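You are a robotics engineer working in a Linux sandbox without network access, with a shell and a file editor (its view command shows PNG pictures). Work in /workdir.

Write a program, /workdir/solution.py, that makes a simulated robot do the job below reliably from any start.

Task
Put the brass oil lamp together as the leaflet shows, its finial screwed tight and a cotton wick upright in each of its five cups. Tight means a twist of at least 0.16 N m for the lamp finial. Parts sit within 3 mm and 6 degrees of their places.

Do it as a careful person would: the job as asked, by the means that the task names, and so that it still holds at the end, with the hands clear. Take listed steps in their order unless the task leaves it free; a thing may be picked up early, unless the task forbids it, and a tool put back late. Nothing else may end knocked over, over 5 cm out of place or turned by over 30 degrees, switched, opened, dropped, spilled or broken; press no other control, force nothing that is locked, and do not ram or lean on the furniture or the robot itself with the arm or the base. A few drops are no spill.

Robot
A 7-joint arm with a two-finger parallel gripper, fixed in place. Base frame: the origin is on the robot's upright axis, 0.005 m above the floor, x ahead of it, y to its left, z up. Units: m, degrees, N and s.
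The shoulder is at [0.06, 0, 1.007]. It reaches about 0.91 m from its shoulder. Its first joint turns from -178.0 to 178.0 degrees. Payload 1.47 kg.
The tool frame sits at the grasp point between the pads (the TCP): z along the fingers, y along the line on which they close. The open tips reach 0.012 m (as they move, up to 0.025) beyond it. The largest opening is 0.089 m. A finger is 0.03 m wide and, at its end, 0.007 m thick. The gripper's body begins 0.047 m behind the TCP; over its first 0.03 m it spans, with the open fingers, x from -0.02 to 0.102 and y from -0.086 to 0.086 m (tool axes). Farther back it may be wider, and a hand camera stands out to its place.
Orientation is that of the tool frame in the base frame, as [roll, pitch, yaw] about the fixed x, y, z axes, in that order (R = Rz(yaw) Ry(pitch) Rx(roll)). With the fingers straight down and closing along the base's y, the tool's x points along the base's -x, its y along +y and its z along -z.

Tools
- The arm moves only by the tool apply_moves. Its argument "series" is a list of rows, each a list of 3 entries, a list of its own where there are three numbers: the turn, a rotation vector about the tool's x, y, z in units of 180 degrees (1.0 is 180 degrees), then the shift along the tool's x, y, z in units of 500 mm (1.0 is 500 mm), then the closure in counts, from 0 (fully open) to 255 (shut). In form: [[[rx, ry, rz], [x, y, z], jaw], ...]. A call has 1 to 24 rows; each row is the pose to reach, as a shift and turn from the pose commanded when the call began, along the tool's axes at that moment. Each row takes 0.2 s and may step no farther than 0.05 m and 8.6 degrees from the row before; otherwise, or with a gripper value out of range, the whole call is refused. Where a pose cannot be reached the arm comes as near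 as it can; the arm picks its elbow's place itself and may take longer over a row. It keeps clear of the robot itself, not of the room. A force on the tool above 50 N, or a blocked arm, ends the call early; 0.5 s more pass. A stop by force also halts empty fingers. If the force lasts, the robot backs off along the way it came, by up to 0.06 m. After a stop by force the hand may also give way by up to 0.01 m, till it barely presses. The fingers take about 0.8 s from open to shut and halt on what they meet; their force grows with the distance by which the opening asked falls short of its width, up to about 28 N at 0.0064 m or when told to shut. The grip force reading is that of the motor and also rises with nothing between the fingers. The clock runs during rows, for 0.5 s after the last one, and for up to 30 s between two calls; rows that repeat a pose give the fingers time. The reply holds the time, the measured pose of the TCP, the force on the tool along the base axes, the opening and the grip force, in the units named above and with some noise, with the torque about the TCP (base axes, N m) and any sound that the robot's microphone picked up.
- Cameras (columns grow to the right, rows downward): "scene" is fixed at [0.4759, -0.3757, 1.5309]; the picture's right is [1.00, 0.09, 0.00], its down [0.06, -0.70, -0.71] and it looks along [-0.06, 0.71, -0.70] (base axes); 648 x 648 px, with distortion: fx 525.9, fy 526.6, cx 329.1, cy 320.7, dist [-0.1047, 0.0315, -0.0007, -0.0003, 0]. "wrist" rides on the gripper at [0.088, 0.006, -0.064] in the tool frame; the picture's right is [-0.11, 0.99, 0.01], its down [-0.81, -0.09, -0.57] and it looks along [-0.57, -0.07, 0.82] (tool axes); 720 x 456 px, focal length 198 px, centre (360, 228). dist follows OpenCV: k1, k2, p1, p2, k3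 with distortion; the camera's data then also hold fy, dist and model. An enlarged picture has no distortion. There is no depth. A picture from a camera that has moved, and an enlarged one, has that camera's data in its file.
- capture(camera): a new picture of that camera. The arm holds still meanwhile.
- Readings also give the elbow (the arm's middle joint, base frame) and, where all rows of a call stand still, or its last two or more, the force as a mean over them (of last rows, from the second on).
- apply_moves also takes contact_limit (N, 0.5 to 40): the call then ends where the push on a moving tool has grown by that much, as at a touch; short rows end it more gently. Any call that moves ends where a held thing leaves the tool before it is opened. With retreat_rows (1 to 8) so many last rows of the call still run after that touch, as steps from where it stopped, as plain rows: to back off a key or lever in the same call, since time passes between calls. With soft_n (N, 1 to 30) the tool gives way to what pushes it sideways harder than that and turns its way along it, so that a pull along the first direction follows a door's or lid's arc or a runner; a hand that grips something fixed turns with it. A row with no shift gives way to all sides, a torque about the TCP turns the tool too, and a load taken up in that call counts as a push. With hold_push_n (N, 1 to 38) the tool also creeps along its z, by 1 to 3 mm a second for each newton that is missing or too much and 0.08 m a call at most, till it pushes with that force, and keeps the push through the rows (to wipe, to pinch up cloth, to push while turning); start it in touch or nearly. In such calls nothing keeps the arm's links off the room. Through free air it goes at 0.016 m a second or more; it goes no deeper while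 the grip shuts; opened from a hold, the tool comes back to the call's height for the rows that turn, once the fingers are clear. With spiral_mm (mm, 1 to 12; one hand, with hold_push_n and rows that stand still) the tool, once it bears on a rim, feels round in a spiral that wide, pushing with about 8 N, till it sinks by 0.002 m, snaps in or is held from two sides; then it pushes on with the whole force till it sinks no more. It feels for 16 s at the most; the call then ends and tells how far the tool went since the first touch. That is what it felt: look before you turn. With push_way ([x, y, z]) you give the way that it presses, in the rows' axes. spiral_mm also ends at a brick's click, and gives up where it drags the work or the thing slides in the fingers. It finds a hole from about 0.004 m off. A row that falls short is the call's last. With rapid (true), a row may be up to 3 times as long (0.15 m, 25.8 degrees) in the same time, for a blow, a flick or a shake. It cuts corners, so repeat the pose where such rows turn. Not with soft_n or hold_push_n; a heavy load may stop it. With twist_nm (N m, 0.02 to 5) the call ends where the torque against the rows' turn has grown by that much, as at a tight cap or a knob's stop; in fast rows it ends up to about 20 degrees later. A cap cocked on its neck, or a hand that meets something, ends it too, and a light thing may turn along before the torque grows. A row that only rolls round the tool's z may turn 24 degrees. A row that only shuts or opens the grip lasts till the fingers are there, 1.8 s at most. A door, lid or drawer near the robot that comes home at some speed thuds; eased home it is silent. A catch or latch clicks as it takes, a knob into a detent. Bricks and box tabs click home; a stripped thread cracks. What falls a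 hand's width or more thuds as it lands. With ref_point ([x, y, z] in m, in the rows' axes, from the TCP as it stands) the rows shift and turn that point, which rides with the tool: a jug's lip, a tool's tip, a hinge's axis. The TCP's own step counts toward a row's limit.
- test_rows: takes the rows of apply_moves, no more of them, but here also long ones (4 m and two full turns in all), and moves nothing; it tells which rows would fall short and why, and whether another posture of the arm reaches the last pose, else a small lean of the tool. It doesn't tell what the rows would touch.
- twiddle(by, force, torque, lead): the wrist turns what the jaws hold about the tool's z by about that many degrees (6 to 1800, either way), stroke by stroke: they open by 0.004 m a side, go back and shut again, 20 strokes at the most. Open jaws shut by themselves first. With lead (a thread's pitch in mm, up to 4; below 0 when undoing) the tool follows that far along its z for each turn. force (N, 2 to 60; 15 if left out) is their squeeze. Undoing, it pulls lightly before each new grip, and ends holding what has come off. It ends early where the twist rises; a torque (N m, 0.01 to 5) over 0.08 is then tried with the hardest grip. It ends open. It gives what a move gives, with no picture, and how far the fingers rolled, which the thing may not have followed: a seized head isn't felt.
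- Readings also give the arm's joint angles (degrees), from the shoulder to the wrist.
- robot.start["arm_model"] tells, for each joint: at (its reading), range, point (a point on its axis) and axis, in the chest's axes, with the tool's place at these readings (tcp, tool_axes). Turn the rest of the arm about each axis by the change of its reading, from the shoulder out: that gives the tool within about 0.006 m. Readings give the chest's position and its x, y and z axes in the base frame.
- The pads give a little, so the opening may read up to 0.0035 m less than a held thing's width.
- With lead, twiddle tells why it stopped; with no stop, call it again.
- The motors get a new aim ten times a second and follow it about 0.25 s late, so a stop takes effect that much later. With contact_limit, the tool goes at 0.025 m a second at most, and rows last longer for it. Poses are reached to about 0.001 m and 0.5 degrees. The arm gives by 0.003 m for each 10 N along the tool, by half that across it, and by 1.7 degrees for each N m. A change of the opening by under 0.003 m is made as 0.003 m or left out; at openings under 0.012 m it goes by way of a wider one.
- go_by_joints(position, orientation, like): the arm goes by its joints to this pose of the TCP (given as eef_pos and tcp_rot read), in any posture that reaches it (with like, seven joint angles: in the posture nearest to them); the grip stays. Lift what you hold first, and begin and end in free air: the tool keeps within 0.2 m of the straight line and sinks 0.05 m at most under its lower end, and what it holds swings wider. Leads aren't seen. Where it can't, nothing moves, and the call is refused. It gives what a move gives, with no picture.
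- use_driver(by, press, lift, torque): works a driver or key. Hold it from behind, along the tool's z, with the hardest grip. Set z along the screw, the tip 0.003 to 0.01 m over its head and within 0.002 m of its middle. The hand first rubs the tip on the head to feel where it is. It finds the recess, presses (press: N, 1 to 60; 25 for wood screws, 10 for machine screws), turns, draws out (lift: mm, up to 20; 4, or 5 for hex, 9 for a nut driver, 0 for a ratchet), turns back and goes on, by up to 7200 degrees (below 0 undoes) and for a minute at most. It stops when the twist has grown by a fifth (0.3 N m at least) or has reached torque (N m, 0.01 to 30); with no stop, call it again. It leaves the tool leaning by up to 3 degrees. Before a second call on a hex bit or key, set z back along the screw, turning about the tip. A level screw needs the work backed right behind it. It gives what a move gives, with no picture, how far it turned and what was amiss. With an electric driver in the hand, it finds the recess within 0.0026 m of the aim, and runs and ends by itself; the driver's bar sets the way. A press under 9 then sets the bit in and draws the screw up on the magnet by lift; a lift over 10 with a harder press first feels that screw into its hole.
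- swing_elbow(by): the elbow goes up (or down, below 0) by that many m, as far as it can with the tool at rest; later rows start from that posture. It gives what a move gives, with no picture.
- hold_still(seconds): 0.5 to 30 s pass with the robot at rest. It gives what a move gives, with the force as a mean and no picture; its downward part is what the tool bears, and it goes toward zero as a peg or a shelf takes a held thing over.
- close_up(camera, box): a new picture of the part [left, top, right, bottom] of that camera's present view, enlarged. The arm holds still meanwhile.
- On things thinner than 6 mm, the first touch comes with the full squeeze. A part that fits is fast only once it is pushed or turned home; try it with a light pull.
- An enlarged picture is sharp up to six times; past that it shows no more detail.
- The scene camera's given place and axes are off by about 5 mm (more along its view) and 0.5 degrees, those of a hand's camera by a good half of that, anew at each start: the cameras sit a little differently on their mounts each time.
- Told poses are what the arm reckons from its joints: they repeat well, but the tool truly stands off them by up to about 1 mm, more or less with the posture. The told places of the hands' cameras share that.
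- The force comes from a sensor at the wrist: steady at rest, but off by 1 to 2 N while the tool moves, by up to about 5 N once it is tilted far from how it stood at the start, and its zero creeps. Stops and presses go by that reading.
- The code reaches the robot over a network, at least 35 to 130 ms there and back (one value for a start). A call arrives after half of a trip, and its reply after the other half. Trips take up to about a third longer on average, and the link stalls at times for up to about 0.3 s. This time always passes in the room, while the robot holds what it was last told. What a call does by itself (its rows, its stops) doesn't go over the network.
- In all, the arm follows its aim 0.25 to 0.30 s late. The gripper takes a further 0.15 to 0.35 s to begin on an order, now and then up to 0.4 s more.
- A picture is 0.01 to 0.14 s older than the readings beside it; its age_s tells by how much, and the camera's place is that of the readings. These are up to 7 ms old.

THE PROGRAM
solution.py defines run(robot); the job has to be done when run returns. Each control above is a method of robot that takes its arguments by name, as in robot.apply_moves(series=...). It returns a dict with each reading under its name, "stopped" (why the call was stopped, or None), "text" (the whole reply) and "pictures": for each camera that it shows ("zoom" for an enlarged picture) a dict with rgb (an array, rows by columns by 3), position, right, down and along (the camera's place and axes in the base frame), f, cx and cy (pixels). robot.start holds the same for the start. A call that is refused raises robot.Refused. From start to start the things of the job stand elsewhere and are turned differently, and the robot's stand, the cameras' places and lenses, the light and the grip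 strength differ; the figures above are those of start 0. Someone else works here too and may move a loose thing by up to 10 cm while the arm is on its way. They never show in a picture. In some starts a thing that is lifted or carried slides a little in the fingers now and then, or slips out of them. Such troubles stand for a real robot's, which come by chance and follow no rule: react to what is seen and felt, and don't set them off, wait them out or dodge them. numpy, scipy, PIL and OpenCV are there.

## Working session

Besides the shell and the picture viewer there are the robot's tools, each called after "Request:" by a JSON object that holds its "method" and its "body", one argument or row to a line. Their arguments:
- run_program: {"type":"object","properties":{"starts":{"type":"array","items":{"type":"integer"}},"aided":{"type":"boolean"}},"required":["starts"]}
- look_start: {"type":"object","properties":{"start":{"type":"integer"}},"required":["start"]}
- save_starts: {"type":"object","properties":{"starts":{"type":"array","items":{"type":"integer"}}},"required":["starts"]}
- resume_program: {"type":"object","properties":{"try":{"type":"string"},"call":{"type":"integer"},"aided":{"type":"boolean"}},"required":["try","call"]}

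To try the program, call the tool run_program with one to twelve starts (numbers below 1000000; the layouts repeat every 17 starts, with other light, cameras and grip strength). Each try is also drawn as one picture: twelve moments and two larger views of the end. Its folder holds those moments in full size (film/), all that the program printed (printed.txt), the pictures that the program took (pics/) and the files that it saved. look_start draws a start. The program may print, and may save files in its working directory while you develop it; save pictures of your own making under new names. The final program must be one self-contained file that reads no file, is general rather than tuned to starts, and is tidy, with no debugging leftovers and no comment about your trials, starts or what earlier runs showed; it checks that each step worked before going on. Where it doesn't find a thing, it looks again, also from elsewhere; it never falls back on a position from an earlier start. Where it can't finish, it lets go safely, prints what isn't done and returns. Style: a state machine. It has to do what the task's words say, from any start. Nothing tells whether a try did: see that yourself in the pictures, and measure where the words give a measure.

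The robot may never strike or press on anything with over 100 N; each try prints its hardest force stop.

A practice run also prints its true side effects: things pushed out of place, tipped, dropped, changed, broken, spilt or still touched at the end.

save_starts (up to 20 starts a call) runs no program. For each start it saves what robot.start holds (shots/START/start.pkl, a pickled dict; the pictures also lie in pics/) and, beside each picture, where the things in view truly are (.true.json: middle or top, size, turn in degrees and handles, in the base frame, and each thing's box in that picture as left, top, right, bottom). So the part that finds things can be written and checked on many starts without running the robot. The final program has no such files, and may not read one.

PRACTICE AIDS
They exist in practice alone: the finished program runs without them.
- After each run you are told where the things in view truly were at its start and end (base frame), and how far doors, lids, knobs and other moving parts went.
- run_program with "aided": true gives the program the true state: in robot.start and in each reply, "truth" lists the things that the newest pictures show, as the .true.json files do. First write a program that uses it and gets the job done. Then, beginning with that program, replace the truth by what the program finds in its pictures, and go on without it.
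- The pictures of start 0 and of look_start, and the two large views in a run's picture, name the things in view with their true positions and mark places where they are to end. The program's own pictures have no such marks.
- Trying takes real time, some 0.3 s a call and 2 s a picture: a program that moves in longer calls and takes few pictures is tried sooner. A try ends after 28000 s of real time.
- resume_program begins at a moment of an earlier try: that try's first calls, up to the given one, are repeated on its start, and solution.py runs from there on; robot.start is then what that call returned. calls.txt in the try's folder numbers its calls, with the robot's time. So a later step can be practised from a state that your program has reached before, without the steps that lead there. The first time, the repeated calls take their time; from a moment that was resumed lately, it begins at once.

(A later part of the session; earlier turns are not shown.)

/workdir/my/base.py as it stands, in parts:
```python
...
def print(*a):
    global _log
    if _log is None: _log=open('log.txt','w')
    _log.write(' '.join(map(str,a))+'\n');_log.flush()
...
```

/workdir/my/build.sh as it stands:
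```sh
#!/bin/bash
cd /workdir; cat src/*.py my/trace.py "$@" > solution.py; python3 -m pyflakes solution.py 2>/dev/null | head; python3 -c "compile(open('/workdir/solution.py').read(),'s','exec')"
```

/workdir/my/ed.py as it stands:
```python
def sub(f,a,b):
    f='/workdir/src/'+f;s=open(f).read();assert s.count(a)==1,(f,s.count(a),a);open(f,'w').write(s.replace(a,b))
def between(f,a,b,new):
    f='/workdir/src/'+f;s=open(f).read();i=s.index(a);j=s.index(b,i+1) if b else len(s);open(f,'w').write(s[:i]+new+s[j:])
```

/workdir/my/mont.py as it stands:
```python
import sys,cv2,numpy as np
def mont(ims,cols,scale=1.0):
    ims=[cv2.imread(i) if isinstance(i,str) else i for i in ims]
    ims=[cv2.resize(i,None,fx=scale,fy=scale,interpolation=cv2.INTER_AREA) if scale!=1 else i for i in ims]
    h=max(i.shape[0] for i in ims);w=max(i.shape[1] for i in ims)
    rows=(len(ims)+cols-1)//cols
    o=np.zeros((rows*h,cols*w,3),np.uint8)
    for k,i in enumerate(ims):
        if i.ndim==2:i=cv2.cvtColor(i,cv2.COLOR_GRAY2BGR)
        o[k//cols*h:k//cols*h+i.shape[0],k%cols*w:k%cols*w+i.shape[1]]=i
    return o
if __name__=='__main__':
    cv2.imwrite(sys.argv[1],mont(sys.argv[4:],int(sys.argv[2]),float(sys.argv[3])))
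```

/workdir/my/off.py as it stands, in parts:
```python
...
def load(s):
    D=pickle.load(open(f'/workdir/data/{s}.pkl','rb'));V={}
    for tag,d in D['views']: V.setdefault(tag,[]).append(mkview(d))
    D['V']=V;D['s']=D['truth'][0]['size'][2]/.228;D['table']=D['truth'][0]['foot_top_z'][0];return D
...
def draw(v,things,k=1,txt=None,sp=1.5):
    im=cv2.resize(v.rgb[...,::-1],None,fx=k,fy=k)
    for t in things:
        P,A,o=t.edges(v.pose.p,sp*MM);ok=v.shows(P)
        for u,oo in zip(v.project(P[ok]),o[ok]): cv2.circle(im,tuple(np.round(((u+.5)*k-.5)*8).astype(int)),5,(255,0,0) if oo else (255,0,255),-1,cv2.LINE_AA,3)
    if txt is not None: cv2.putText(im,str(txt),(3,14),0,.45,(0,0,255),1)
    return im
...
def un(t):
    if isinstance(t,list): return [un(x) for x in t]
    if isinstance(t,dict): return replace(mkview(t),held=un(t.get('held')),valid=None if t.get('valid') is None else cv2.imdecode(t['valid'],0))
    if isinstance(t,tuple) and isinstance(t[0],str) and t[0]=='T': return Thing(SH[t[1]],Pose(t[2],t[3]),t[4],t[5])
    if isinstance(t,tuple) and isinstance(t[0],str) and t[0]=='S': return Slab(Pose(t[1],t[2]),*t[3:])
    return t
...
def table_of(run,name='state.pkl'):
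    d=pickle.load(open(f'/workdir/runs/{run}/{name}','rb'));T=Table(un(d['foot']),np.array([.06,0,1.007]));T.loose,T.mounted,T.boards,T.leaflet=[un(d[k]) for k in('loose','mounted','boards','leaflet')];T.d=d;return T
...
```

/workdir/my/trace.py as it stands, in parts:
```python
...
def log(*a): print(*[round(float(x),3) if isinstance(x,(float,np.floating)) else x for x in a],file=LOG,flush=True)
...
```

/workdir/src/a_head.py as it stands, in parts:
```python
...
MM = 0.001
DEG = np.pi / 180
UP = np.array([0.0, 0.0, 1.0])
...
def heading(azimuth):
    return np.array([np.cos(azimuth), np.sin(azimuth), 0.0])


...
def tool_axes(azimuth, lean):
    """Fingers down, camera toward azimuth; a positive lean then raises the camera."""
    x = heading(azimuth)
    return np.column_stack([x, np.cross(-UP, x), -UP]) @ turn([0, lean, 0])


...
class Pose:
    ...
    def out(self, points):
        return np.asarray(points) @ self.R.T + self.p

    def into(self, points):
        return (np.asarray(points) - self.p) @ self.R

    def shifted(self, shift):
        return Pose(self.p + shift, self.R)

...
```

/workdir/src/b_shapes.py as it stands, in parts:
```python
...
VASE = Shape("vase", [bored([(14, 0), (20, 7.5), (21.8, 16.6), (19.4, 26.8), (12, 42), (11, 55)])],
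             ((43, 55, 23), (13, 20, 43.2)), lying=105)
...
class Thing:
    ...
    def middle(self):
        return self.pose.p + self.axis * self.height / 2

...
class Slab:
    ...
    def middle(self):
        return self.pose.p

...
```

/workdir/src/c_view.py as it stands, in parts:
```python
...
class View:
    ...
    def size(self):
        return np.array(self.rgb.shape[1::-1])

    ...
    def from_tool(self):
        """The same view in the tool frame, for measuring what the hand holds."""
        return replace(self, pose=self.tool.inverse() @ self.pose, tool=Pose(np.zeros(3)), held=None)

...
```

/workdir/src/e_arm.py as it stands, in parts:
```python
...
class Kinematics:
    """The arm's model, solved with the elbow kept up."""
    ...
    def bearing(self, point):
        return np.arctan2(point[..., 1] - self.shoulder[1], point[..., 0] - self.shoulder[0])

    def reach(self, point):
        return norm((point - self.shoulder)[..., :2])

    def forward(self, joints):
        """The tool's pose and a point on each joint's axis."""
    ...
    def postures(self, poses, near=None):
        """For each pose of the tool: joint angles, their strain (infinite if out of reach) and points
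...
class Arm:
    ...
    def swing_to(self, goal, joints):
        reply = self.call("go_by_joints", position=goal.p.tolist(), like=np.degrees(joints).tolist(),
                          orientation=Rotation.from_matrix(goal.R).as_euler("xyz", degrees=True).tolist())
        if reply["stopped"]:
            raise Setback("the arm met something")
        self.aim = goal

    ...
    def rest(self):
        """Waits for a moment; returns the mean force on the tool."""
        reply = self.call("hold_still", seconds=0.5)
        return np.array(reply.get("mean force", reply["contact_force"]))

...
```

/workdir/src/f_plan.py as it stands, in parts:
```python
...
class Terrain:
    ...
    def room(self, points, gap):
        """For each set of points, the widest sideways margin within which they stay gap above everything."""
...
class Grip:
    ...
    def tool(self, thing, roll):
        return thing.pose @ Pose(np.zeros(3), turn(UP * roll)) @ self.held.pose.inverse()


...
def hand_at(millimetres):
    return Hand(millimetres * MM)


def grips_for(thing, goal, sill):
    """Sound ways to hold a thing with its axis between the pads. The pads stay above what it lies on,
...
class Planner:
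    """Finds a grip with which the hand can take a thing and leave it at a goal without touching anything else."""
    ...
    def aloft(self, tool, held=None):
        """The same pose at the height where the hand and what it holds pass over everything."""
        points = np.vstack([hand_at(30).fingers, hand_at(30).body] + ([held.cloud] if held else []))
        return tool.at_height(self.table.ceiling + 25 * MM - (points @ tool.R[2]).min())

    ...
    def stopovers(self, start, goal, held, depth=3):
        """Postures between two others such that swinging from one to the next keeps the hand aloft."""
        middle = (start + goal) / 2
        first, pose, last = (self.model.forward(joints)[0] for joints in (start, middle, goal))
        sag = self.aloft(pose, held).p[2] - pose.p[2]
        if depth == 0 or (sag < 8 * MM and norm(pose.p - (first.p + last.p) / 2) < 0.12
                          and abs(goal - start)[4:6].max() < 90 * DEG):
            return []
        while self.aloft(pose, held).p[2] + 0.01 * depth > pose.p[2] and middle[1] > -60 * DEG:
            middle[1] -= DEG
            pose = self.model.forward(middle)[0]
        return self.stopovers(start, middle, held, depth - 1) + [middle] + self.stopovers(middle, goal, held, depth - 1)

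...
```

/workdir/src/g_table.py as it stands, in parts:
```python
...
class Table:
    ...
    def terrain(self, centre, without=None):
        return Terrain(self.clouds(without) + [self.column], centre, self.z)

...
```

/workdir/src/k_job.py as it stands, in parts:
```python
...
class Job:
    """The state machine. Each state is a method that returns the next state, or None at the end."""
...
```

Request:
{"method": "run_program", "body": {
  "starts": [0,3,6,7]
}}

```text
start 0: the program ran to its end; ended at 937 s after 603 calls; force stops 0; side effects: none; picture: runs/026_start0/film.png
truly, at the start (base frame, m): lamp foot middle [0.335, 0.377, 0.858], turned 128.0 degrees; lamp bell middle [0.203, 0.754, 0.764], turned 105.0 degrees; wide lamp collar middle [0.038, 0.526, 0.754], turned 144.0 degrees; lamp vase middle [0.216, 0.605, 0.776], turned -37.0 degrees; narrow lamp collar middle [0.121, 0.606, 0.754], turned 122.0 degrees; lamp neck middle [0.089, 0.68, 0.762], turned 131.0 degrees; lamp oil dish middle [0.702, 0.242, 0.765], turned -22.0 degrees; cotton wick middle [0.459, 0.191, 0.762], turned 155.0 degrees; cotton wick middle [0.356, 0.177, 0.75], turned -58.0 degrees; cotton wick middle [0.599, 0.096, 0.762], turned 81.0 degrees; cotton wick middle [0.489, 0.029, 0.75], turned 115.0 degrees; cotton wick middle [0.494, 0.08, 0.762], turned 155.0 degrees; lamp finial middle [0.145, 0.439, 0.755], turned -76.0 degrees; lamp stem board middle [0.141, 0.59, 0.74], turned -57.0 degrees
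truly, at the end (base frame, m): lamp foot middle [0.334, 0.377, 0.858], turned 128.0 degrees; lamp bell middle [0.335, 0.376, 0.785], turned 117.0 degrees; wide lamp collar middle [0.334, 0.377, 0.812], turned 72.0 degrees; lamp vase middle [0.335, 0.377, 0.85], turned -13.0 degrees; narrow lamp collar middle [0.334, 0.376, 0.887], turned 74.0 degrees; lamp neck middle [0.335, 0.377, 0.912], turned 95.0 degrees; lamp oil dish middle [0.333, 0.382, 0.947], turned 15.0 degrees; cotton wick middle [0.321, 0.436, 0.958], turned -145.0 degrees; cotton wick middle [0.275, 0.381, 0.958], turned -35.0 degrees; cotton wick middle [0.386, 0.409, 0.958], turned 125.0 degrees; cotton wick middle [0.381, 0.337, 0.958], turned -159.0 degrees; cotton wick middle [0.311, 0.32, 0.958], turned -164.0 degrees; lamp finial middle [0.334, 0.377, 0.995], turned -33.0 degrees; lamp wick board middle [0.569, 0.173, 0.74], turned -43.0 degrees
Setback: the wick doesn't go into its cup.
Setback: the wick doesn't go into its cup.
Setback: the wick doesn't go into its cup.
left: [] True

start 3: the program ran to its end; ended at 245 s after 334 calls; force stops 0; side effects: none; picture: runs/026_start3/film.png
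truly, at the start (base frame, m): lamp foot middle [0.335, 0.369, 0.854], turned 31.0 degrees; lamp bell middle [0.173, 0.618, 0.776], turned 174.0 degrees; wide lamp collar middle [0.161, 0.466, 0.767], turned -127.0 degrees; lamp vase middle [0.333, 0.679, 0.765], turned 148.0 degrees; narrow lamp collar middle [0.192, 0.724, 0.767], turned -69.0 degrees; lamp neck middle [0.076, 0.611, 0.774], turned -77.0 degrees; lamp oil dish middle [0.567, 0.191, 0.777], turned -1.0 degrees; cotton wick middle [0.429, 0.272, 0.761], turned 44.0 degrees; cotton wick middle [0.418, 0.023, 0.774], turned -27.0 degrees; cotton wick middle [0.5, -0.007, 0.774], turned -42.0 degrees; cotton wick middle [0.315, 0.121, 0.761], turned 19.0 degrees; cotton wick middle [0.425, 0.102, 0.774], turned -147.0 degrees; lamp finial middle [0.045, 0.478, 0.774], turned 150.0 degrees; lamp stem board middle [0.151, 0.545, 0.754], turned -54.0 degrees; oil lamp leaflet middle [0.518, 0.537, 0.88], turned -48.0 degrees
truly, at the end (base frame, m): lamp foot middle [0.335, 0.369, 0.854], turned 31.0 degrees; lamp bell middle [0.335, 0.368, 0.792], turned -173.0 degrees; wide lamp collar middle [0.335, 0.368, 0.815], turned -126.0 degrees; lamp vase middle [0.333, 0.679, 0.765], turned 148.0 degrees; narrow lamp collar middle [0.192, 0.724, 0.767], turned -69.0 degrees; lamp neck middle [0.076, 0.611, 0.774], turned -77.0 degrees; lamp oil dish middle [0.567, 0.191, 0.777], turned -1.0 degrees; cotton wick middle [0.429, 0.272, 0.761], turned 44.0 degrees; cotton wick middle [0.418, 0.023, 0.774], turned -27.0 degrees; cotton wick middle [0.5, -0.007, 0.774], turned -42.0 degrees; cotton wick middle [0.315, 0.121, 0.761], turned 19.0 degrees; cotton wick middle [0.425, 0.102, 0.774], turned -147.0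 degrees; lamp finial middle [0.047, 0.481, 0.774], turned 63.0 degrees; lamp stem board middle [0.151, 0.545, 0.754], turned -54.0 degrees; oil lamp leaflet middle [0.518, 0.537, 0.88], turned -48.0 degrees
Setback: the vase can't be gripped.
Setback: the vase can't be gripped.
Setback: the vase can't be gripped.
Setback: the vase can't be gripped.
Setback: the vase can't be gripped.
Setback: the vase can't be gripped.
Setback: the vase can't be gripped.
Setback: the vase can't be gripped.
left: ['vase', 'narrow collar', 'neck', 'oil dish', 'finial', 'wick', 'wick', 'wick', 'wick', 'wick'] False

start 6: the program ran to its end; ended at 418 s after 334 calls; force stops 0; side effects: samai finial is still touched; picture: runs/026_start6/film.png
truly, at the start (base frame, m): lamp foot middle [0.42, 0.398, 0.848], turned 43.0 degrees; lamp bell middle [0.21, 0.65, 0.763], turned 22.0 degrees; wide lamp collar middle [0.322, 0.488, 0.754], turned -95.0 degrees; lamp vase middle [0.163, 0.552, 0.774], turned -101.0 degrees; narrow lamp collar middle [0.236, 0.57, 0.754], turned -86.0 degrees; lamp neck middle [0.215, 0.432, 0.761], turned 3.0 degrees; lamp oil dish middle [0.708, 0.224, 0.765], turned -163.0 degrees; cotton wick middle [0.618, 0.367, 0.749], turned 67.0 degrees; cotton wick middle [0.529, 0.096, 0.761], turned 148.0 degrees; cotton wick middle [0.65, 0.049, 0.761], turned -12.0 degrees; cotton wick middle [0.442, 0.177, 0.749], turned 25.0 degrees; cotton wick middle [0.751, 0.109, 0.761], turned -115.0 degrees; lamp finial middle [0.069, 0.571, 0.746], turned -138.0 degrees; lamp wick board middle [0.657, 0.171, 0.74], turned -41.0 degrees
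truly, at the end (base frame, m): lamp foot middle [0.419, 0.398, 0.848], turned 43.0 degrees; lamp bell middle [0.419, 0.398, 0.781], turned -2.0 degrees; wide lamp collar middle [0.42, 0.398, 0.806], turned -119.0 degrees; lamp vase middle [0.419, 0.398, 0.841], turned -125.0 degrees; lamp oil dish middle [0.425, 0.398, 0.931], turned -78.0 degrees; cotton wick middle [0.618, 0.367, 0.749], turned 67.0 degrees; cotton wick middle [0.529, 0.096, 0.761], turned 148.0 degrees; cotton wick middle [0.442, 0.177, 0.749], turned 25.0 degrees; lamp finial middle [0.069, 0.572, 1.035], turned -138.0 degrees; lamp stem board middle [0.264, 0.562, 0.74], turned -36.0 degrees
Setback: go_by_joints was refused: it found no way there; nothing moved.
Setback: go_by_joints was refused: it found no way there; nothing moved.
Setback: go_by_joints was refused: it found no way there; nothing moved.
Setback: go_by_joints was refused: it found no way there; nothing moved.
Setback: go_by_joints was refused: it found no way there; nothing moved.
Setback: go_by_joints was refused: it found no way there; nothing moved.
Setback: go_by_joints was refused: it found no way there; nothing moved.
Setback: go_by_joints was refused: it found no way there; nothing moved.
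left: ['finial', 'wick', 'wick', 'wick', 'wick', 'wick'] False

start 7: the program ran to its end; ended at 960 s after 597 calls; force stops 0; side effects: none; picture: runs/026_start7/film.png
truly, at the start (base frame, m): lamp foot middle [0.505, 0.019, 0.85], turned -109.0 degrees; lamp bell middle [0.616, 0.176, 0.763], turned -7.0 degrees; wide lamp collar middle [0.329, 0.308, 0.759], turned 112.0 degrees; lamp vase middle [0.534, 0.291, 0.779], turned -162.0 degrees; narrow lamp collar middle [0.468, 0.291, 0.759], turned -135.0 degrees; lamp neck middle [0.402, 0.233, 0.767], turned -149.0 degrees; lamp oil dish middle [0.534, -0.25, 0.769], turned 120.0 degrees; cotton wick middle [0.588, -0.1, 0.754], turned -177.0 degrees; cotton wick middle [0.322, -0.322, 0.746], turned -77.0 degrees; cotton wick middle [0.558, -0.359, 0.766], turned 133.0 degrees; cotton wick middle [0.332, -0.216, 0.766], turned 98.0 degrees; cotton wick middle [0.488, -0.391, 0.766], turned 128.0 degrees; lamp finial middle [0.368, 0.402, 0.766], turned -103.0 degrees; lamp wick board middle [0.493, -0.293, 0.746], turned -78.0 degrees
truly, at the end (base frame, m): lamp foot middle [0.505, 0.019, 0.85], turned -109.0 degrees; lamp bell middle [0.505, 0.02, 0.785], turned -19.0 degrees; wide lamp collar middle [0.505, 0.02, 0.809], turned 64.0 degrees; lamp vase middle [0.505, 0.02, 0.843], turned 174.0 degrees; narrow lamp collar middle [0.505, 0.02, 0.877], turned -171.0 degrees; lamp neck middle [0.505, 0.02, 0.898], turned 163.0 degrees; lamp oil dish middle [0.5, 0.019, 0.93], turned 102.0 degrees; cotton wick middle [0.5, -0.035, 0.94], turned -164.0 degrees; cotton wick middle [0.542, 0.062, 0.941], turned -63.0 degrees; cotton wick middle [0.453, 0.008, 0.94], turned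 179.0 degrees; cotton wick middle [0.556, -0.002, 0.941], turned 110.0 degrees; cotton wick middle [0.478, 0.067, 0.94], turned 115.0 degrees; lamp finial middle [0.505, 0.019, 0.973], turned 53.0 degrees; lamp stem board middle [0.476, 0.32, 0.746], turned -92.0 degrees
Setback: the fingers missed the oil dish.
left: [] True
```

```bash
cd /workdir && cat > my/brief.py <<'E'
import sys,re,glob
def dz(l):
    m=re.findall(r'@\[([^\]]*)\] tilt ([\d.]+) s [\d.]+ sup ([\d.]+)',l)
    a,b=[[float(x) for x in k[0].split()] for k in m[:2]];return '('+','.join(f'{y-x:.1f}' for x,y in zip(a,b))+f') {float(m[1][1])-float(m[0][1]):.0f}d {m[1][2][1:]}'
for r in sys.argv[1:]:
    print('\n##',r,end='')
    for l in open(f'{r}/log.txt'):
        w=l.split();k=w[2] if w[1].isdigit() else w[1];rest=re.sub(r' +',' ',re.sub(r'np.float64|array|[()]','',l.split(k,1)[1].strip()))
        if k=='errand': print('\n'+rest.split('@')[0][:6],re.search(r'tilt \d+',rest)[0][5:],re.search(r'lean \S+',rest)[0][5:],end=': ')
        elif k in('seen','aim','held'): print(k+w[1],dz(l),end=' | ')
        elif k=='shut': print('shut',rest.split(',')[0],end=' | ')
        elif k=='lamp': print('lamp',rest[-3:],end=' | ')
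        elif k=='twiddle': print('tw',rest[:9],end=' | ')
        elif k in('STATE','sag','loose','foot','pano','leaflet','leafwide','icons'): pass
        else: print(k+(w[1] if w[1].isdigit() else ''),rest[:150],end=' | ')
E
python3 my/brief.py runs/026_start0 runs/026_start7; echo; grep sag runs/026_start0/log.txt | head -9
```

```text
## runs/026_start0
bell 0 -40: seen10 (-0.1,0.3,-0.9) 0d .88 | shut -0.7 | aim11 (0.2,0.3,-0.1) 0d .80 | held12 (-0.2,-0.1,0.6) -0d .84 | stop 7.0, 1.8, [-0.04, 0.43, 0.87] | lamp .68 | 
wide c 0 -50: seen14 (-0.4,0.4,-0.4) 0d .84 | shut -1.0 | aim15 (0.2,1.0,0.3) 0d .90 | held16 (-0.1,0.1,0.9) 0d .82 | lamp .68 | 
vase 0 -40: seen18 (0.9,0.5,-0.6) 0d .80 | shut -0.1 | aim19 (0.4,0.5,0.4) 0d .80 | held20 (0.2,0.0,0.7) -1d .68 | lamp .66 | 
narrow 0 -40: seen22 (0.6,0.3,-0.3) 0d .85 | shut -0.8 | aim23 (-0.1,0.1,0.1) 0d .87 | held24 (0.1,0.1,0.9) 0d .74 | stop 7.0, 1.8, [ 0.43, -0.28, 1.27] | lamp .65 | 
neck 0 -40: seen26 (0.2,0.3,-0.6) 0d .88 | shut -0.5 | aim27 (0.2,0.0,0.2) 0d .82 | held28 (-0.6,-0.1,0.5) -0d .78 | lamp .62 | 
oil di 0 10: seen30 (0.2,0.5,-0.2) 0d .39 | shut -0.1 | aim31 (-0.2,0.0,-1.2) 0d .58 | held32 (-0.1,-0.0,0.7) -0d .40 | stop 7.0, 3.2, [-0.18, 0.41, 0.95] | lamp .47 | dish oil dish@[334.5 376. 948.4] tilt 0.0 s 1.079 sup 0.31 | 
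finial 76 40: seen34 (-0.1,1.2,0.0) -0d .74 | shut 0.7 | aim35 (0.1,0.1,-1.1) 0d .50 | held36 (-1.6,-0.2,2.5) -1d .70 | perch 6.175 | finial37 finial@[ 334.4 376.3 1004.4] tilt 0.2 s 1.079 sup 0.62 | tw None, 'ti | tw None, 'ti | tw 'the twis | lamp .48 | dish oil dish@[334.6 376.1 948.4] tilt 0.0 s 1.079 sup 0.31 | 
wick 0 0: seen39 (0.5,0.5,-0.1) 0d .77 | shut -0.2 | aim40 (-0.4,0.1,21.1) 0d .50 | held41 (0.2,0.0,0.6) -1d .65 | stop 12.0, 2.2, [0.01, 2.48, 0.2 ] | lamp .49 | 
wick 0 0: seen43 (0.5,0.3,-0.1) 0d .80 | shut -0.2 | aim44 (0.1,0.1,21.2) 0d .39 | held45 (0.2,0.1,0.5) -1d .75 | stop 12.0, 3.1, [ 2.04, -0.87, 0.35] | SETBACK the wick doesn't go into its cup | aim46 (0.2,0.1,21.0) 0d .40 | held47 (0.0,-0.1,0.1) -0d .74 | stop 12.0, 3.4, [ 1.95, -0.62, 0.23] | SETBACK the wick doesn't go into its cup | aim48 (0.2,0.1,20.8) 0d .38 | held49 (0.0,0.0,0.1) 0d .74 | stop 12.0, 4.0, [2.22, 0.11, 0.48] | SETBACK the wick doesn't go into its cup | aim50 (0.2,0.2,21.2) 0d .40 | held51 (-0.1,0.0,0.1) 0d .75 | stop 12.0, 2.7, [ 2.16, -0.02, 0.24] | lamp .49 | 
wick 0 0: seen53 (0.6,0.3,0.0) 0d .84 | shut -0.9 | aim54 (-0.3,-0.1,21.0) 0d .46 | held55 (0.2,0.1,0.3) -0d .70 | lamp .49 | 
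wick 0 -10: seen57 (0.0,0.0,-0.1) 0d .38 | shut -0.2 | aim58 (-0.1,0.4,21.0) 0d .37 | held59 (0.0,0.0,0.3) 2d .72 | stop 12.0, 2.6, [0.99, 1.6 , 0.67] | lamp .49 | 
wick 0 -10: seen61 (-0.1,-0.3,0.0) 0d .45 | shut -0.2 | aim62 (0.3,0.4,21.1) 0d .36 | held63 (-0.1,-0.1,0.0) 1d .67 | stop 12.0, 2.1, [ 0.43, -0.33, -0.1 ] | lamp .48 | 
## runs/026_start7
bell 15 -50: seen10 (-0.3,-0.2,0.1) -0d .91 | shut -1.0 | aim11 (-0.1,-0.2,0.1) 0d .77 | held12 (-0.9,-0.1,0.2) 0d .65 | held13 (-1.4,-0.1,0.4) 1d .68 | stop 14.0, 9.1, [-0.37, -1.4 , 0.23] | stop 176.6, 133.1, [ 0.44, -0.85, 0.23] | stop 7.0, 2.9, [-0.28, 0.04, -0.1 ] | lamp .72 | 
wide c 0 -50: seen15 (-0.4,0.0,0.5) 0d .85 | shut -0.1 | aim16 (-0.4,0.1,0.1) 0d .80 | held17 (-0.4,0.0,0.7) 0d .78 | stop 7.0, 2.6, [ 0.16, -0.17, 1.69] | lamp .72 | 
vase 0 -50: seen19 (-0.1,-0.7,0.4) 0d .84 | shut 0.1 | aim20 (-0.3,-0.7,0.1) 0d .69 | held21 (-0.2,0.1,0.2) 0d .87 | stop 7.0, 2.3, [-0.05, 0.19, 0.25] | lamp .71 | 
narrow 0 -40: seen23 (-0.4,-0.3,0.3) 0d .91 | shut -1.0 | aim24 (-0.1,-0.5,0.3) 0d .87 | held25 (0.4,0.1,-0.5) 0d .76 | stop 7.0, 2.1, [0.2 , 0.1 , 1.04] | lamp .69 | 
neck 0 -40: seen27 (-0.1,-0.4,0.3) 0d .91 | shut -0.9 | aim28 (0.1,-0.4,0.0) 0d .82 | held29 (0.0,0.0,-0.2) 0d .69 | stop 7.0, 2.3, [-0.59, 0.06, 0.81] | lamp .66 | 
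oil di 0 0: seen31 (-0.2,-0.5,1.1) 0d .63 | shut -19.4 | SETBACK the fingers missed the oil dish | 
oil di 0 0: seen33 (-0.3,-0.2,1.0) 0d .64 | shut 0.0 | aim34 (-0.1,-0.1,-0.4) 0d .58 | held35 (0.0,0.1,-0.3) 0d .60 | stop 7.0, 3.7, [ 0.11, 0.07, -0.08] | lamp .60 | dish oil dish@[505.4 20. 931.3] tilt 0.0 s 0.968 sup 0.57 | 
finial 90 50: seen37 (-2.6,-2.1,0.4) 1d .72 | shut 0.1 | aim38 (0.1,0.2,0.0) 0d .73 | held39 (-1.5,0.1,1.3) -0d .74 | stop 12.0, 5.3, [-0.82, 0.12, 0.5 ] | stop 12.0, 1.5, [-0.05, -1.45, 2.22] | perch 6.48 | finial40 finial@[505.1 20.1 980.7] tilt 0.8 s 0.968 sup 0.70 | tw None, 'ti | tw None, 'ti | tw 'the twis | lamp .62 | dish oil dish@[505.6 20.1 931.3] tilt 0.0 s 0.968 sup 0.59 | 
wick 96 100: seen42 (-0.3,-0.2,-0.1) -0d .81 | shut -0.6 | aim43 (0.0,0.4,18.9) 0d .61 | held44 (0.2,0.0,0.1) -1d .82 | lamp .61 | 
wick 0 -10: seen46 (0.1,-0.2,0.1) 0d .62 | shut -0.6 | aim47 (-0.2,-0.2,18.8) 0d .56 | held48 (-0.3,-0.1,-0.4) 0d .74 | lamp .61 | 
wick 0 0: seen50 (-0.4,0.0,0.0) 0d .80 | shut -0.6 | aim51 (0.1,0.2,19.2) 0d .70 | held52 (-0.3,0.0,-0.3) -1d .78 | lamp .61 | 
wick 0 0: seen54 (-0.4,-0.1,0.0) 0d .87 | shut -0.2 | aim55 (0.0,-0.1,19.2) 0d .67 | held56 (-0.4,0.0,0.0) -1d .83 | lamp .59 | 
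wick 0 -40: seen58 (-0.3,0.2,0.0) 0d .66 | shut -0.6 | aim59 (-0.3,0.1,19.0) 0d .42 | held60 (-0.2,-0.1,-0.1) -0d .80 | lamp .59 | 
[278s]  sag (array([-0.18,  0.17, -0.56]), array([ 0.03, -0.08,  0.15]))
[349s]  sag (array([ 0.18, -0.09,  0.16]), array([-0.  ,  0.04,  0.  ]))
[416s]  sag (array([-0.11,  0.22,  0.05]), array([-0.1 ,  0.18,  0.  ]))
[480s]  sag (array([ 0.13, -0.12,  0.19]), array([-0.07,  0.06,  0.15]))
[546s]  sag (array([ 0.4 ,  0.31, -0.07]), array([-0.03,  0.06, -0.15]))
[608s]  sag (array([-0.52,  0.3 ,  0.07]), array([ 0.1 , -0.14,  0.  ]))
[678s]  sag (array([-0.46,  0.05,  0.03]), array([-0.13, -0.1 , -0.08]))
[1099s]  sag (array([ 0.11, -0.16, -0.05]), array([ 0.  , -0.14,  0.  ]))
[1156s]  sag (array([-0.22,  0.35,  0.39]), array([-0.  , -0.06,  0.1 ]))
```

View /workdir/runs/026_start0/film.png

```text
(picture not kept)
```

```bash
cd /workdir && grep -E "errand oil|seen oil" runs/026_start7/log.txt | cut -c1-220; grep -E "errand fin" runs/026_start6/log.txt; tail -5 runs/026_start6/calls.txt | cut -c1-300; grep loose runs/026_start3/log.txt | tr '|' '\n' | grep vase; cat > my/show.py <<'E'
exec(open('/workdir/my/off.py').read())
ims=[]
for a in sys.argv[1:]:
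    r,n=a.split(':');f=glob.glob(f'/workdir/runs/{r}/d{int(n):03d}_*.pkl')[0];d=pickle.load(open(f,'rb'));w=un(d['what']);V=un(d['views'])
    if d['tag']=='held': V=[v.from_tool() for v in V]
    w=w[:-1] if d['tag']=='lamp' else w[-1:] if isinstance(w,list) else [w] if isinstance(w,(Thing,Slab)) else []
    for v in V:
        im=draw(v,w,min(720/v.size[0],456/v.size[1]),f'{a} {d["tag"]}');c=np.zeros((456,720,3),np.uint8);c[:im.shape[0],:im.shape[1]]=im[:456,:720];ims.append(c)
if len(ims)%2: ims.append(0*ims[0])
cv2.imwrite('/tmp/a.jpg',np.vstack([np.hstack(ims[i:i+2]) for i in range(0,len(ims),2)]))
E
python3 my/show.py 026_start0:30 026_start7:31 026_start0:33
```

```text
[537s]  errand oil dish@[ 538.6 -246.8  769.1] tilt 0.0 s 0.968 sup 0.72 lean 0 at [ 0.    0.   46.65] w 19.4 cost 0.9 0.3 1.1 to [505.25  19.93 913.87] [-27.  12.  -0.  87.   0.  81.  -0.] [  3.  -7.   0. 109.   0.  78.
[545s] 31 seen oil dish@[ 538.6 -246.8  769.1] tilt 0.0 s 0.968 sup 0.72 | oil dish@[ 538.4 -247.3  770.2] tilt 0.0 s 0.968 sup 0.63
[595s]  errand oil dish@[ 500.6 -298.9  769.1] tilt 0.0 s 0.968 sup 0.71 lean 0 at [ 0.    0.   46.65] w 19.4 cost 0.9 0.3 1.1 to [505.25  19.93 913.87] [-34.  11.  -0.  89.   0.  81.   6.] [  3.  -7.   0. 109.   0.  78.
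[619s] 33 seen oil dish@[ 500.6 -298.9  769.1] tilt 0.0 s 0.968 sup 0.71 | oil dish@[ 500.3 -299.1  770.1] tilt 0.0 s 0.968 sup 0.64
[538s]  errand finial@[ 69.2 571.6 745.6] tilt 108.4 s 1.001 sup 0.66 lean -50 at [ 0.36 -0.   20.43] w 28.5 cost 1.2 1.4 1.7 to [420.03 397.88 950.59] [  68.   11.    0.  111. -101.  -39.   78.] [ 32.  -6.   0. 122.  58.  54.  84.]
322 410.1 s apply_moves
323 411.4 s apply_moves
324 413.2 s apply_moves
325 414.8 s apply_moves
326 416.9 s apply_moves
 vase@[332.6 677.3 765.1] tilt 106.7 s 0.935 sup 0.83
 vase@[332.6 677.3 765.1] tilt 106.7 s 0.935 sup 0.83 
 vase@[332.6 677.3 765.1] tilt 106.7 s 0.935 sup 0.83 
 vase@[332.6 677.3 765.1] tilt 106.7 s 0.935 sup 0.83 
 vase@[332.6 677.3 765.1] tilt 106.7 s 0.935 sup 0.83 
 vase@[332.6 677.3 765.1] tilt 106.7 s 0.935 sup 0.83 
 vase@[332.6 677.3 765.1] tilt 106.7 s 0.935 sup 0.83 
 vase@[332.6 677.3 765.1] tilt 106.7 s 0.935 sup 0.83 
```

View /tmp/a.jpg

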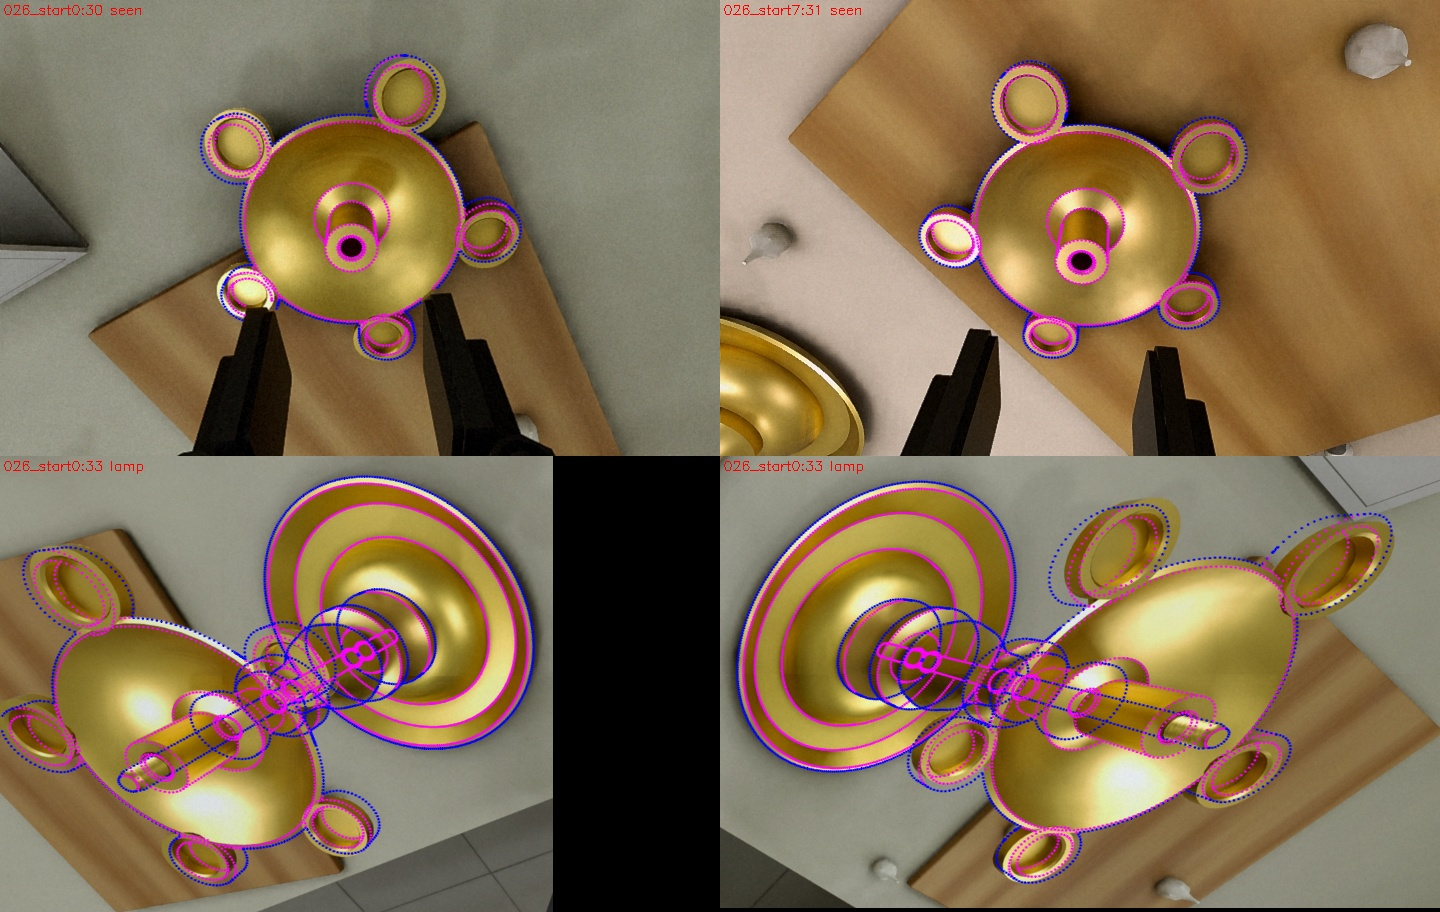

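```bash
cd /workdir && cat > /tmp/e.py <<'E'
exec(open('/workdir/my/ed.py').read())
sub('f_plan.py','''            return []
        while self.aloft''','''            return []
        middle[5] = np.copysign(max(abs(middle[5]), 25 * DEG), middle[5])     # a straight wrist is singular
        pose = self.model.forward(middle)[0]
        while self.aloft''')
E
python3 /tmp/e.py; cat > my/exp5.py <<'E'
def run(robot):
    job=Job(robot);arm=job.arm;K=arm.model;P=job.mover.planner;rng=np.random.default_rng(int(robot.start['pictures']['scene']['f']*1000))
    n=0
    while n<45:
        b=rng.uniform(-50,80)*DEG;tool=P.aloft(Pose(K.shoulder+rng.uniform(.25,.7)*heading(b),tool_axes(rng.uniform(0,6.28),rng.uniform(-60,100)*DEG)))
        (j,),(st,),_=K.postures([tool])
        if st>2.5: continue
        n+=1;j0=arm.joints;S=P.stopovers(j0,j,None)
        for k,q in enumerate(S+[j]):
            a=arm.joints
            try: arm.swing_to(K.forward(q)[0] if k<len(S) else tool,q)
            except Setback as e: log('FAIL',k,len(S),np.degrees(a).round(),np.degrees(q).round(),K.forward(a)[0].p,K.forward((a+q)/2)[0].p,K.forward(q)[0].p,str(e)[25:50]);break
            if abs(arm.joints-q).max()>.2: log('OFF',k,len(S),np.degrees(a).round(),np.degrees(q).round(),np.degrees(arm.joints).round())
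        else: log('ok',len(S))
E
my/build.sh my/exp5.py; cat > my/t10.py <<'E'
exec(open('my/off.py').read())
def lean_of(g): a=g.held.axis;return round(np.degrees(np.arctan2(a[0],-a[2])))
K=Kinematics(pickle.load(open(f'shots/3/start.pkl','rb')));T=table_of('026_start3','state2.pkl');P=Planner(K,T)
u=[x for x in T.loose if x.shape is VASE][0];here=T.terrain(u.middle,u);L=T.leaflet
print(L.half,L.pose.into(np.array([u.pose.p,u.top]))*1000,K.reach(u.middle),K.bearing(u.middle)/DEG,u.axis,L.pose.R[:,0])
for g in grips_for(u,u,0):
    tools=np.array([g.tool(u,r) for r in P.ROLLS]);shut,hand=hand_at(round(g.width/MM)),hand_at(round(g.wide/MM));o=[]
    for points, gap, least in ((shut.fingers, MM, 3 * MM), (hand.body, 5 * MM, 6 * MM), (hand.fingers, MM, 3 * MM)):
        if len(tools): tools=tools[here.room(np.array([tool.out(points) for tool in tools]), gap)>=least]
        o.append(len(tools))
    if o[0] or g.by_its_ends: print(lean_of(g),g.by_its_ends,*o)
    for t in tools:
        j,st,l=K.postures([t,t.shifted(UP*.07),P.aloft(t,g.held)]);print('   ',t.R[:,2],np.degrees(j[0]).round(),np.degrees(j[2]).round(),st,here.room(l,.055))
E
python3 my/t10.py
```

```text
[0.21 0.15] [[-231.22 -117.46  -13.08]
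 [-224.57 -105.84  -62.75]] 0.7299160944713643 68.06937499857426 [ 0.79  0.54 -0.29] [ 0.67 -0.74  0.  ]
180 True 0 0 0
180 True 0 0 0
180 True 0 0 0
180 True 0 0 0
```

Request:
{"method": "run_program", "body": {
  "starts": [0,3,6,7],
  "aided": true
}}

```text
start 0: the program ran to its end; ended at 178 s after 72 calls; force stops 0; side effects: none; picture: runs/027_start0/film.png
truly, at the start (base frame, m): lamp foot middle [0.335, 0.377, 0.858], turned 128.0 degrees; lamp bell middle [0.203, 0.754, 0.764], turned 105.0 degrees; wide lamp collar middle [0.038, 0.526, 0.754], turned 144.0 degrees; lamp vase middle [0.216, 0.605, 0.776], turned -37.0 degrees; narrow lamp collar middle [0.121, 0.606, 0.754], turned 122.0 degrees; lamp neck middle [0.089, 0.68, 0.762], turned 131.0 degrees; lamp oil dish middle [0.702, 0.242, 0.765], turned -22.0 degrees; cotton wick middle [0.459, 0.191, 0.762], turned 155.0 degrees; cotton wick middle [0.356, 0.177, 0.75], turned -58.0 degrees; cotton wick middle [0.599, 0.096, 0.762], turned 81.0 degrees; cotton wick middle [0.489, 0.029, 0.75], turned 115.0 degrees; cotton wick middle [0.494, 0.08, 0.762], turned 155.0 degrees; lamp finial middle [0.145, 0.439, 0.755], turned -76.0 degrees; lamp stem board middle [0.141, 0.59, 0.74], turned -57.0 degrees
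truly, at the end (base frame, m): lamp foot middle [0.335, 0.377, 0.858], turned 128.0 degrees; lamp bell middle [0.203, 0.754, 0.764], turned 105.0 degrees; lamp vase middle [0.216, 0.605, 0.776], turned -37.0 degrees; narrow lamp collar middle [0.121, 0.606, 0.754], turned 122.0 degrees; lamp neck middle [0.089, 0.68, 0.762], turned 131.0 degrees; lamp oil dish middle [0.702, 0.242, 0.765], turned -22.0 degrees; cotton wick middle [0.489, 0.029, 0.75], turned 115.0 degrees

start 3: the program ran to its end; ended at 207 s after 91 calls; force stops 0; side effects: none; picture: runs/027_start3/film.png
truly, at the start (base frame, m): lamp foot middle [0.335, 0.369, 0.854], turned 31.0 degrees; lamp bell middle [0.173, 0.618, 0.776], turned 174.0 degrees; wide lamp collar middle [0.161, 0.466, 0.767], turned -127.0 degrees; lamp vase middle [0.333, 0.679, 0.765], turned 148.0 degrees; narrow lamp collar middle [0.192, 0.724, 0.767], turned -69.0 degrees; lamp neck middle [0.076, 0.611, 0.774], turned -77.0 degrees; lamp oil dish middle [0.567, 0.191, 0.777], turned -1.0 degrees; cotton wick middle [0.429, 0.272, 0.761], turned 44.0 degrees; cotton wick middle [0.418, 0.023, 0.774], turned -27.0 degrees; cotton wick middle [0.5, -0.007, 0.774], turned -42.0 degrees; cotton wick middle [0.315, 0.121, 0.761], turned 19.0 degrees; cotton wick middle [0.425, 0.102, 0.774], turned -147.0 degrees; lamp finial middle [0.045, 0.478, 0.774], turned 150.0 degrees; lamp stem board middle [0.151, 0.545, 0.754], turned -54.0 degrees; oil lamp leaflet middle [0.518, 0.537, 0.88], turned -48.0 degrees
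truly, at the end (base frame, m): lamp foot middle [0.335, 0.369, 0.854], turned 31.0 degrees; lamp bell middle [0.173, 0.618, 0.776], turned 174.0 degrees; wide lamp collar middle [0.161, 0.466, 0.767], turned -127.0 degrees; lamp vase middle [0.333, 0.679, 0.765], turned 148.0 degrees; narrow lamp collar middle [0.192, 0.724, 0.767], turned -69.0 degrees; lamp neck middle [0.076, 0.611, 0.774], turned -77.0 degrees; lamp oil dish middle [0.567, 0.191, 0.777], turned -1.0 degrees; cotton wick middle [0.429, 0.272, 0.761], turned 44.0 degrees; cotton wick middle [0.418, 0.023, 0.774], turned -27.0 degrees; cotton wick middle [0.5, -0.007, 0.774], turned -42.0 degrees; cotton wick middle [0.315, 0.121, 0.761], turned 19.0 degrees; cotton wick middle [0.425, 0.102, 0.774], turned -147.0 degrees; lamp finial middle [0.045, 0.478, 0.774], turned 150.0 degrees; napkin middle [0.762, -0.198, 0.762], its own corners [[0.759, -0.132, 0.748], [0.839, -0.17, 0.767], [0.863, -0.252, 0.748], [0.632, -0.227, 0.748]], 38% lying open

start 6: the program ran to its end; ended at 199 s after 76 calls; force stops 0; side effects: none; picture: runs/027_start6/film.png
truly, at the start (base frame, m): lamp foot middle [0.392, 0.37, 0.853], turned 55.0 degrees; lamp bell middle [0.21, 0.661, 0.765], turned 21.0 degrees; wide lamp collar middle [0.319, 0.496, 0.755], turned -96.0 degrees; lamp vase middle [0.161, 0.565, 0.775], turned -103.0 degrees; narrow lamp collar middle [0.235, 0.58, 0.755], turned -88.0 degrees; lamp neck middle [0.21, 0.443, 0.762], turned 2.0 degrees; lamp oil dish middle [0.708, 0.224, 0.766], turned -163.0 degrees; cotton wick middle [0.618, 0.367, 0.75], turned 67.0 degrees; cotton wick middle [0.529, 0.096, 0.762], turned 148.0 degrees; cotton wick middle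 [0.65, 0.049, 0.762], turned -12.0 degrees; cotton wick middle [0.442, 0.177, 0.75], turned 25.0 degrees; cotton wick middle [0.751, 0.109, 0.762], turned -115.0 degrees; lamp finial middle [0.074, 0.573, 0.746], turned -111.0 degrees; lamp wick board middle [0.657, 0.171, 0.741], turned -41.0 degrees
truly, at the end (base frame, m): lamp foot middle [0.392, 0.37, 0.853], turned 55.0 degrees; lamp bell middle [0.21, 0.661, 0.765], turned 21.0 degrees; wide lamp collar middle [0.319, 0.496, 0.755], turned -96.0 degrees; lamp vase middle [0.161, 0.565, 0.775], turned -103.0 degrees; narrow lamp collar middle [0.235, 0.58, 0.755], turned -88.0 degrees; lamp neck middle [0.21, 0.443, 0.762], turned 2.0 degrees; lamp oil dish middle [0.708, 0.224, 0.766], turned -163.0 degrees; cotton wick middle [0.618, 0.367, 0.75], turned 67.0 degrees; cotton wick middle [0.529, 0.096, 0.762], turned 148.0 degrees; cotton wick middle [0.65, 0.049, 0.762], turned -12.0 degrees; cotton wick middle [0.442, 0.177, 0.75], turned 25.0 degrees; cotton wick middle [0.751, 0.109, 0.762], turned -115.0 degrees; lamp finial middle [0.074, 0.573, 0.746], turned -111.0 degrees; lamp wick board middle [0.657, 0.171, 0.741], turned -41.0 degrees

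start 7: the program ran to its end; ended at 211 s after 85 calls; force stops 0; side effects: none; picture: runs/027_start7/film.png
truly, at the start (base frame, m): lamp foot middle [0.505, 0.019, 0.85], turned -109.0 degrees; lamp bell middle [0.616, 0.176, 0.763], turned -7.0 degrees; wide lamp collar middle [0.329, 0.308, 0.759], turned 112.0 degrees; lamp vase middle [0.534, 0.291, 0.779], turned -162.0 degrees; narrow lamp collar middle [0.468, 0.291, 0.759], turned -135.0 degrees; lamp neck middle [0.402, 0.233, 0.767], turned -149.0 degrees; lamp oil dish middle [0.534, -0.25, 0.769], turned 120.0 degrees; cotton wick middle [0.588, -0.1, 0.754], turned -177.0 degrees; cotton wick middle [0.322, -0.322, 0.746], turned -77.0 degrees; cotton wick middle [0.558, -0.359, 0.766], turned 133.0 degrees; cotton wick middle [0.332, -0.216, 0.766], turned 98.0 degrees; cotton wick middle [0.488, -0.391, 0.766], turned 128.0 degrees; lamp finial middle [0.368, 0.402, 0.766], turned -103.0 degrees; lamp wick board middle [0.493, -0.293, 0.746], turned -78.0 degrees
truly, at the end (base frame, m): lamp foot middle [0.505, 0.019, 0.85], turned -109.0 degrees; lamp bell middle [0.616, 0.176, 0.763], turned -7.0 degrees; wide lamp collar middle [0.329, 0.308, 0.759], turned 112.0 degrees; lamp vase middle [0.534, 0.291, 0.779], turned -162.0 degrees; narrow lamp collar middle [0.468, 0.291, 0.759], turned -135.0 degrees; lamp neck middle [0.402, 0.233, 0.767], turned -149.0 degrees; lamp oil dish middle [0.534, -0.25, 0.769], turned 120.0 degrees; cotton wick middle [0.588, -0.1, 0.754], turned -177.0 degrees; cotton wick middle [0.322, -0.322, 0.746], turned -77.0 degrees; cotton wick middle [0.558, -0.359, 0.766], turned 133.0 degrees; cotton wick middle [0.332, -0.216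, 0.766], turned 98.0 degrees; cotton wick middle [0.488, -0.391, 0.766], turned 128.0 degrees; lamp finial middle [0.368, 0.402, 0.766], turned -103.0 degrees; oil lamp leaflet middle [0.768, 0.088, 0.864], turned -90.0 degrees; lamp stem board middle [0.476, 0.32, 0.746], turned -92.0 degrees
```

```bash
cd /workdir && cat runs/027*/log.txt | grep ok | sort | uniq -c; cat runs/027*/log.txt | grep -v ok | tr -s ' ' | head -50
```

```text
     61 ok 0
    104 ok 1
      7 ok 2
      4 ok 3
      1 ok 4
      1 ok 6
OFF 0 1 [ 39. -2. -2. 101. 2. 78. -43.] [ 11. 3. -1. 93. -27. 81. -61.] [ 23. 3. -14. 93. -27. 81. -61.]
OFF 1 1 [ 34. -11. 2. 107. -18. 77. -93.] [ 78. 2. 0. 96. 4. 82. -100.] [ 65. 2. 13. 96. 3. 83. -96.]
OFF 0 1 [ 65. 2. 13. 96. 3. 83. -96.] [26. -3. 6. 98. -0. 82. -8.] [40. -4. -6. 98. -1. 82. -7.]
OFF 1 1 [40. -4. -6. 98. -1. 82. -7.] [-13. -1. -0. 100. -4. 81. 80.] [ 13. -1. -26. 100. -4. 81. 83.]
OFF 1 1 [ 16. -6. -2. 105. -15. 61. -9.] [-18. 2. -0. 97. 16. 79. 92.] [ -2. 2. -17. 97. 16. 79. 93.]
OFF 0 1 [-35. 7. 0. 129. -50. -38. 34.] [ -3. 1. 0. 110. -25. 25. 26.] [-14. 1. 12. 110. -25. 25. 26.]
OFF 0 2 [-36. 9. -5. 110. 66. 7. -68.] [ 12. -0. -3. 103. 9. 49. 21.] [ -2. -0. 11. 103. 9. 48. 21.]
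OFF 1 2 [ -2. -0. 11. 103. 9. 48. 21.] [ 36. -1. -1. 100. -19. 69. 66.] [ 10. -1. 24. 100. -18. 69. 65.]
OFF 1 1 [ 26. -4. 2. 101. -16. 74. -82.] [ 1. -3. 0. 105. 24. 74. -84.] [ 14. -3. -13. 105. 23. 74. -83.]
FAIL 0 0 [ 81. -14. 2. 112. -11. 88. -61.] [-33. -41. -0. 140. 26. 65. -64.] [0.15 0.37 1.08] [0.37 0.18 1.08] [ 0.39 -0.11 1.09] it found no way there; n
OFF 0 0 [ 53. -13. -1. 112. 1. 80. 117.] [-19. -3. -0. 104. -25. 86. -76.] [ -7. -3. -12. 104. -26. 86. -74.]
OFF 2 2 [-24. -19. -1. 148. -40. -24. -2.] [-52. -8. -0. 156. -58. -68. 26.] [ 41. -68. -61. 167. 14. -30. -66.]
FAIL 4 4 [-32. -38. -3. 140. -89. -24. -62.] [ -42. -49. -0. 150. -127. -66. -88.] [ 0.49 -0.09 1.24] [ 0.42 -0.01 1.17] [0.32 0.04 1.09] it found no way there; n
```

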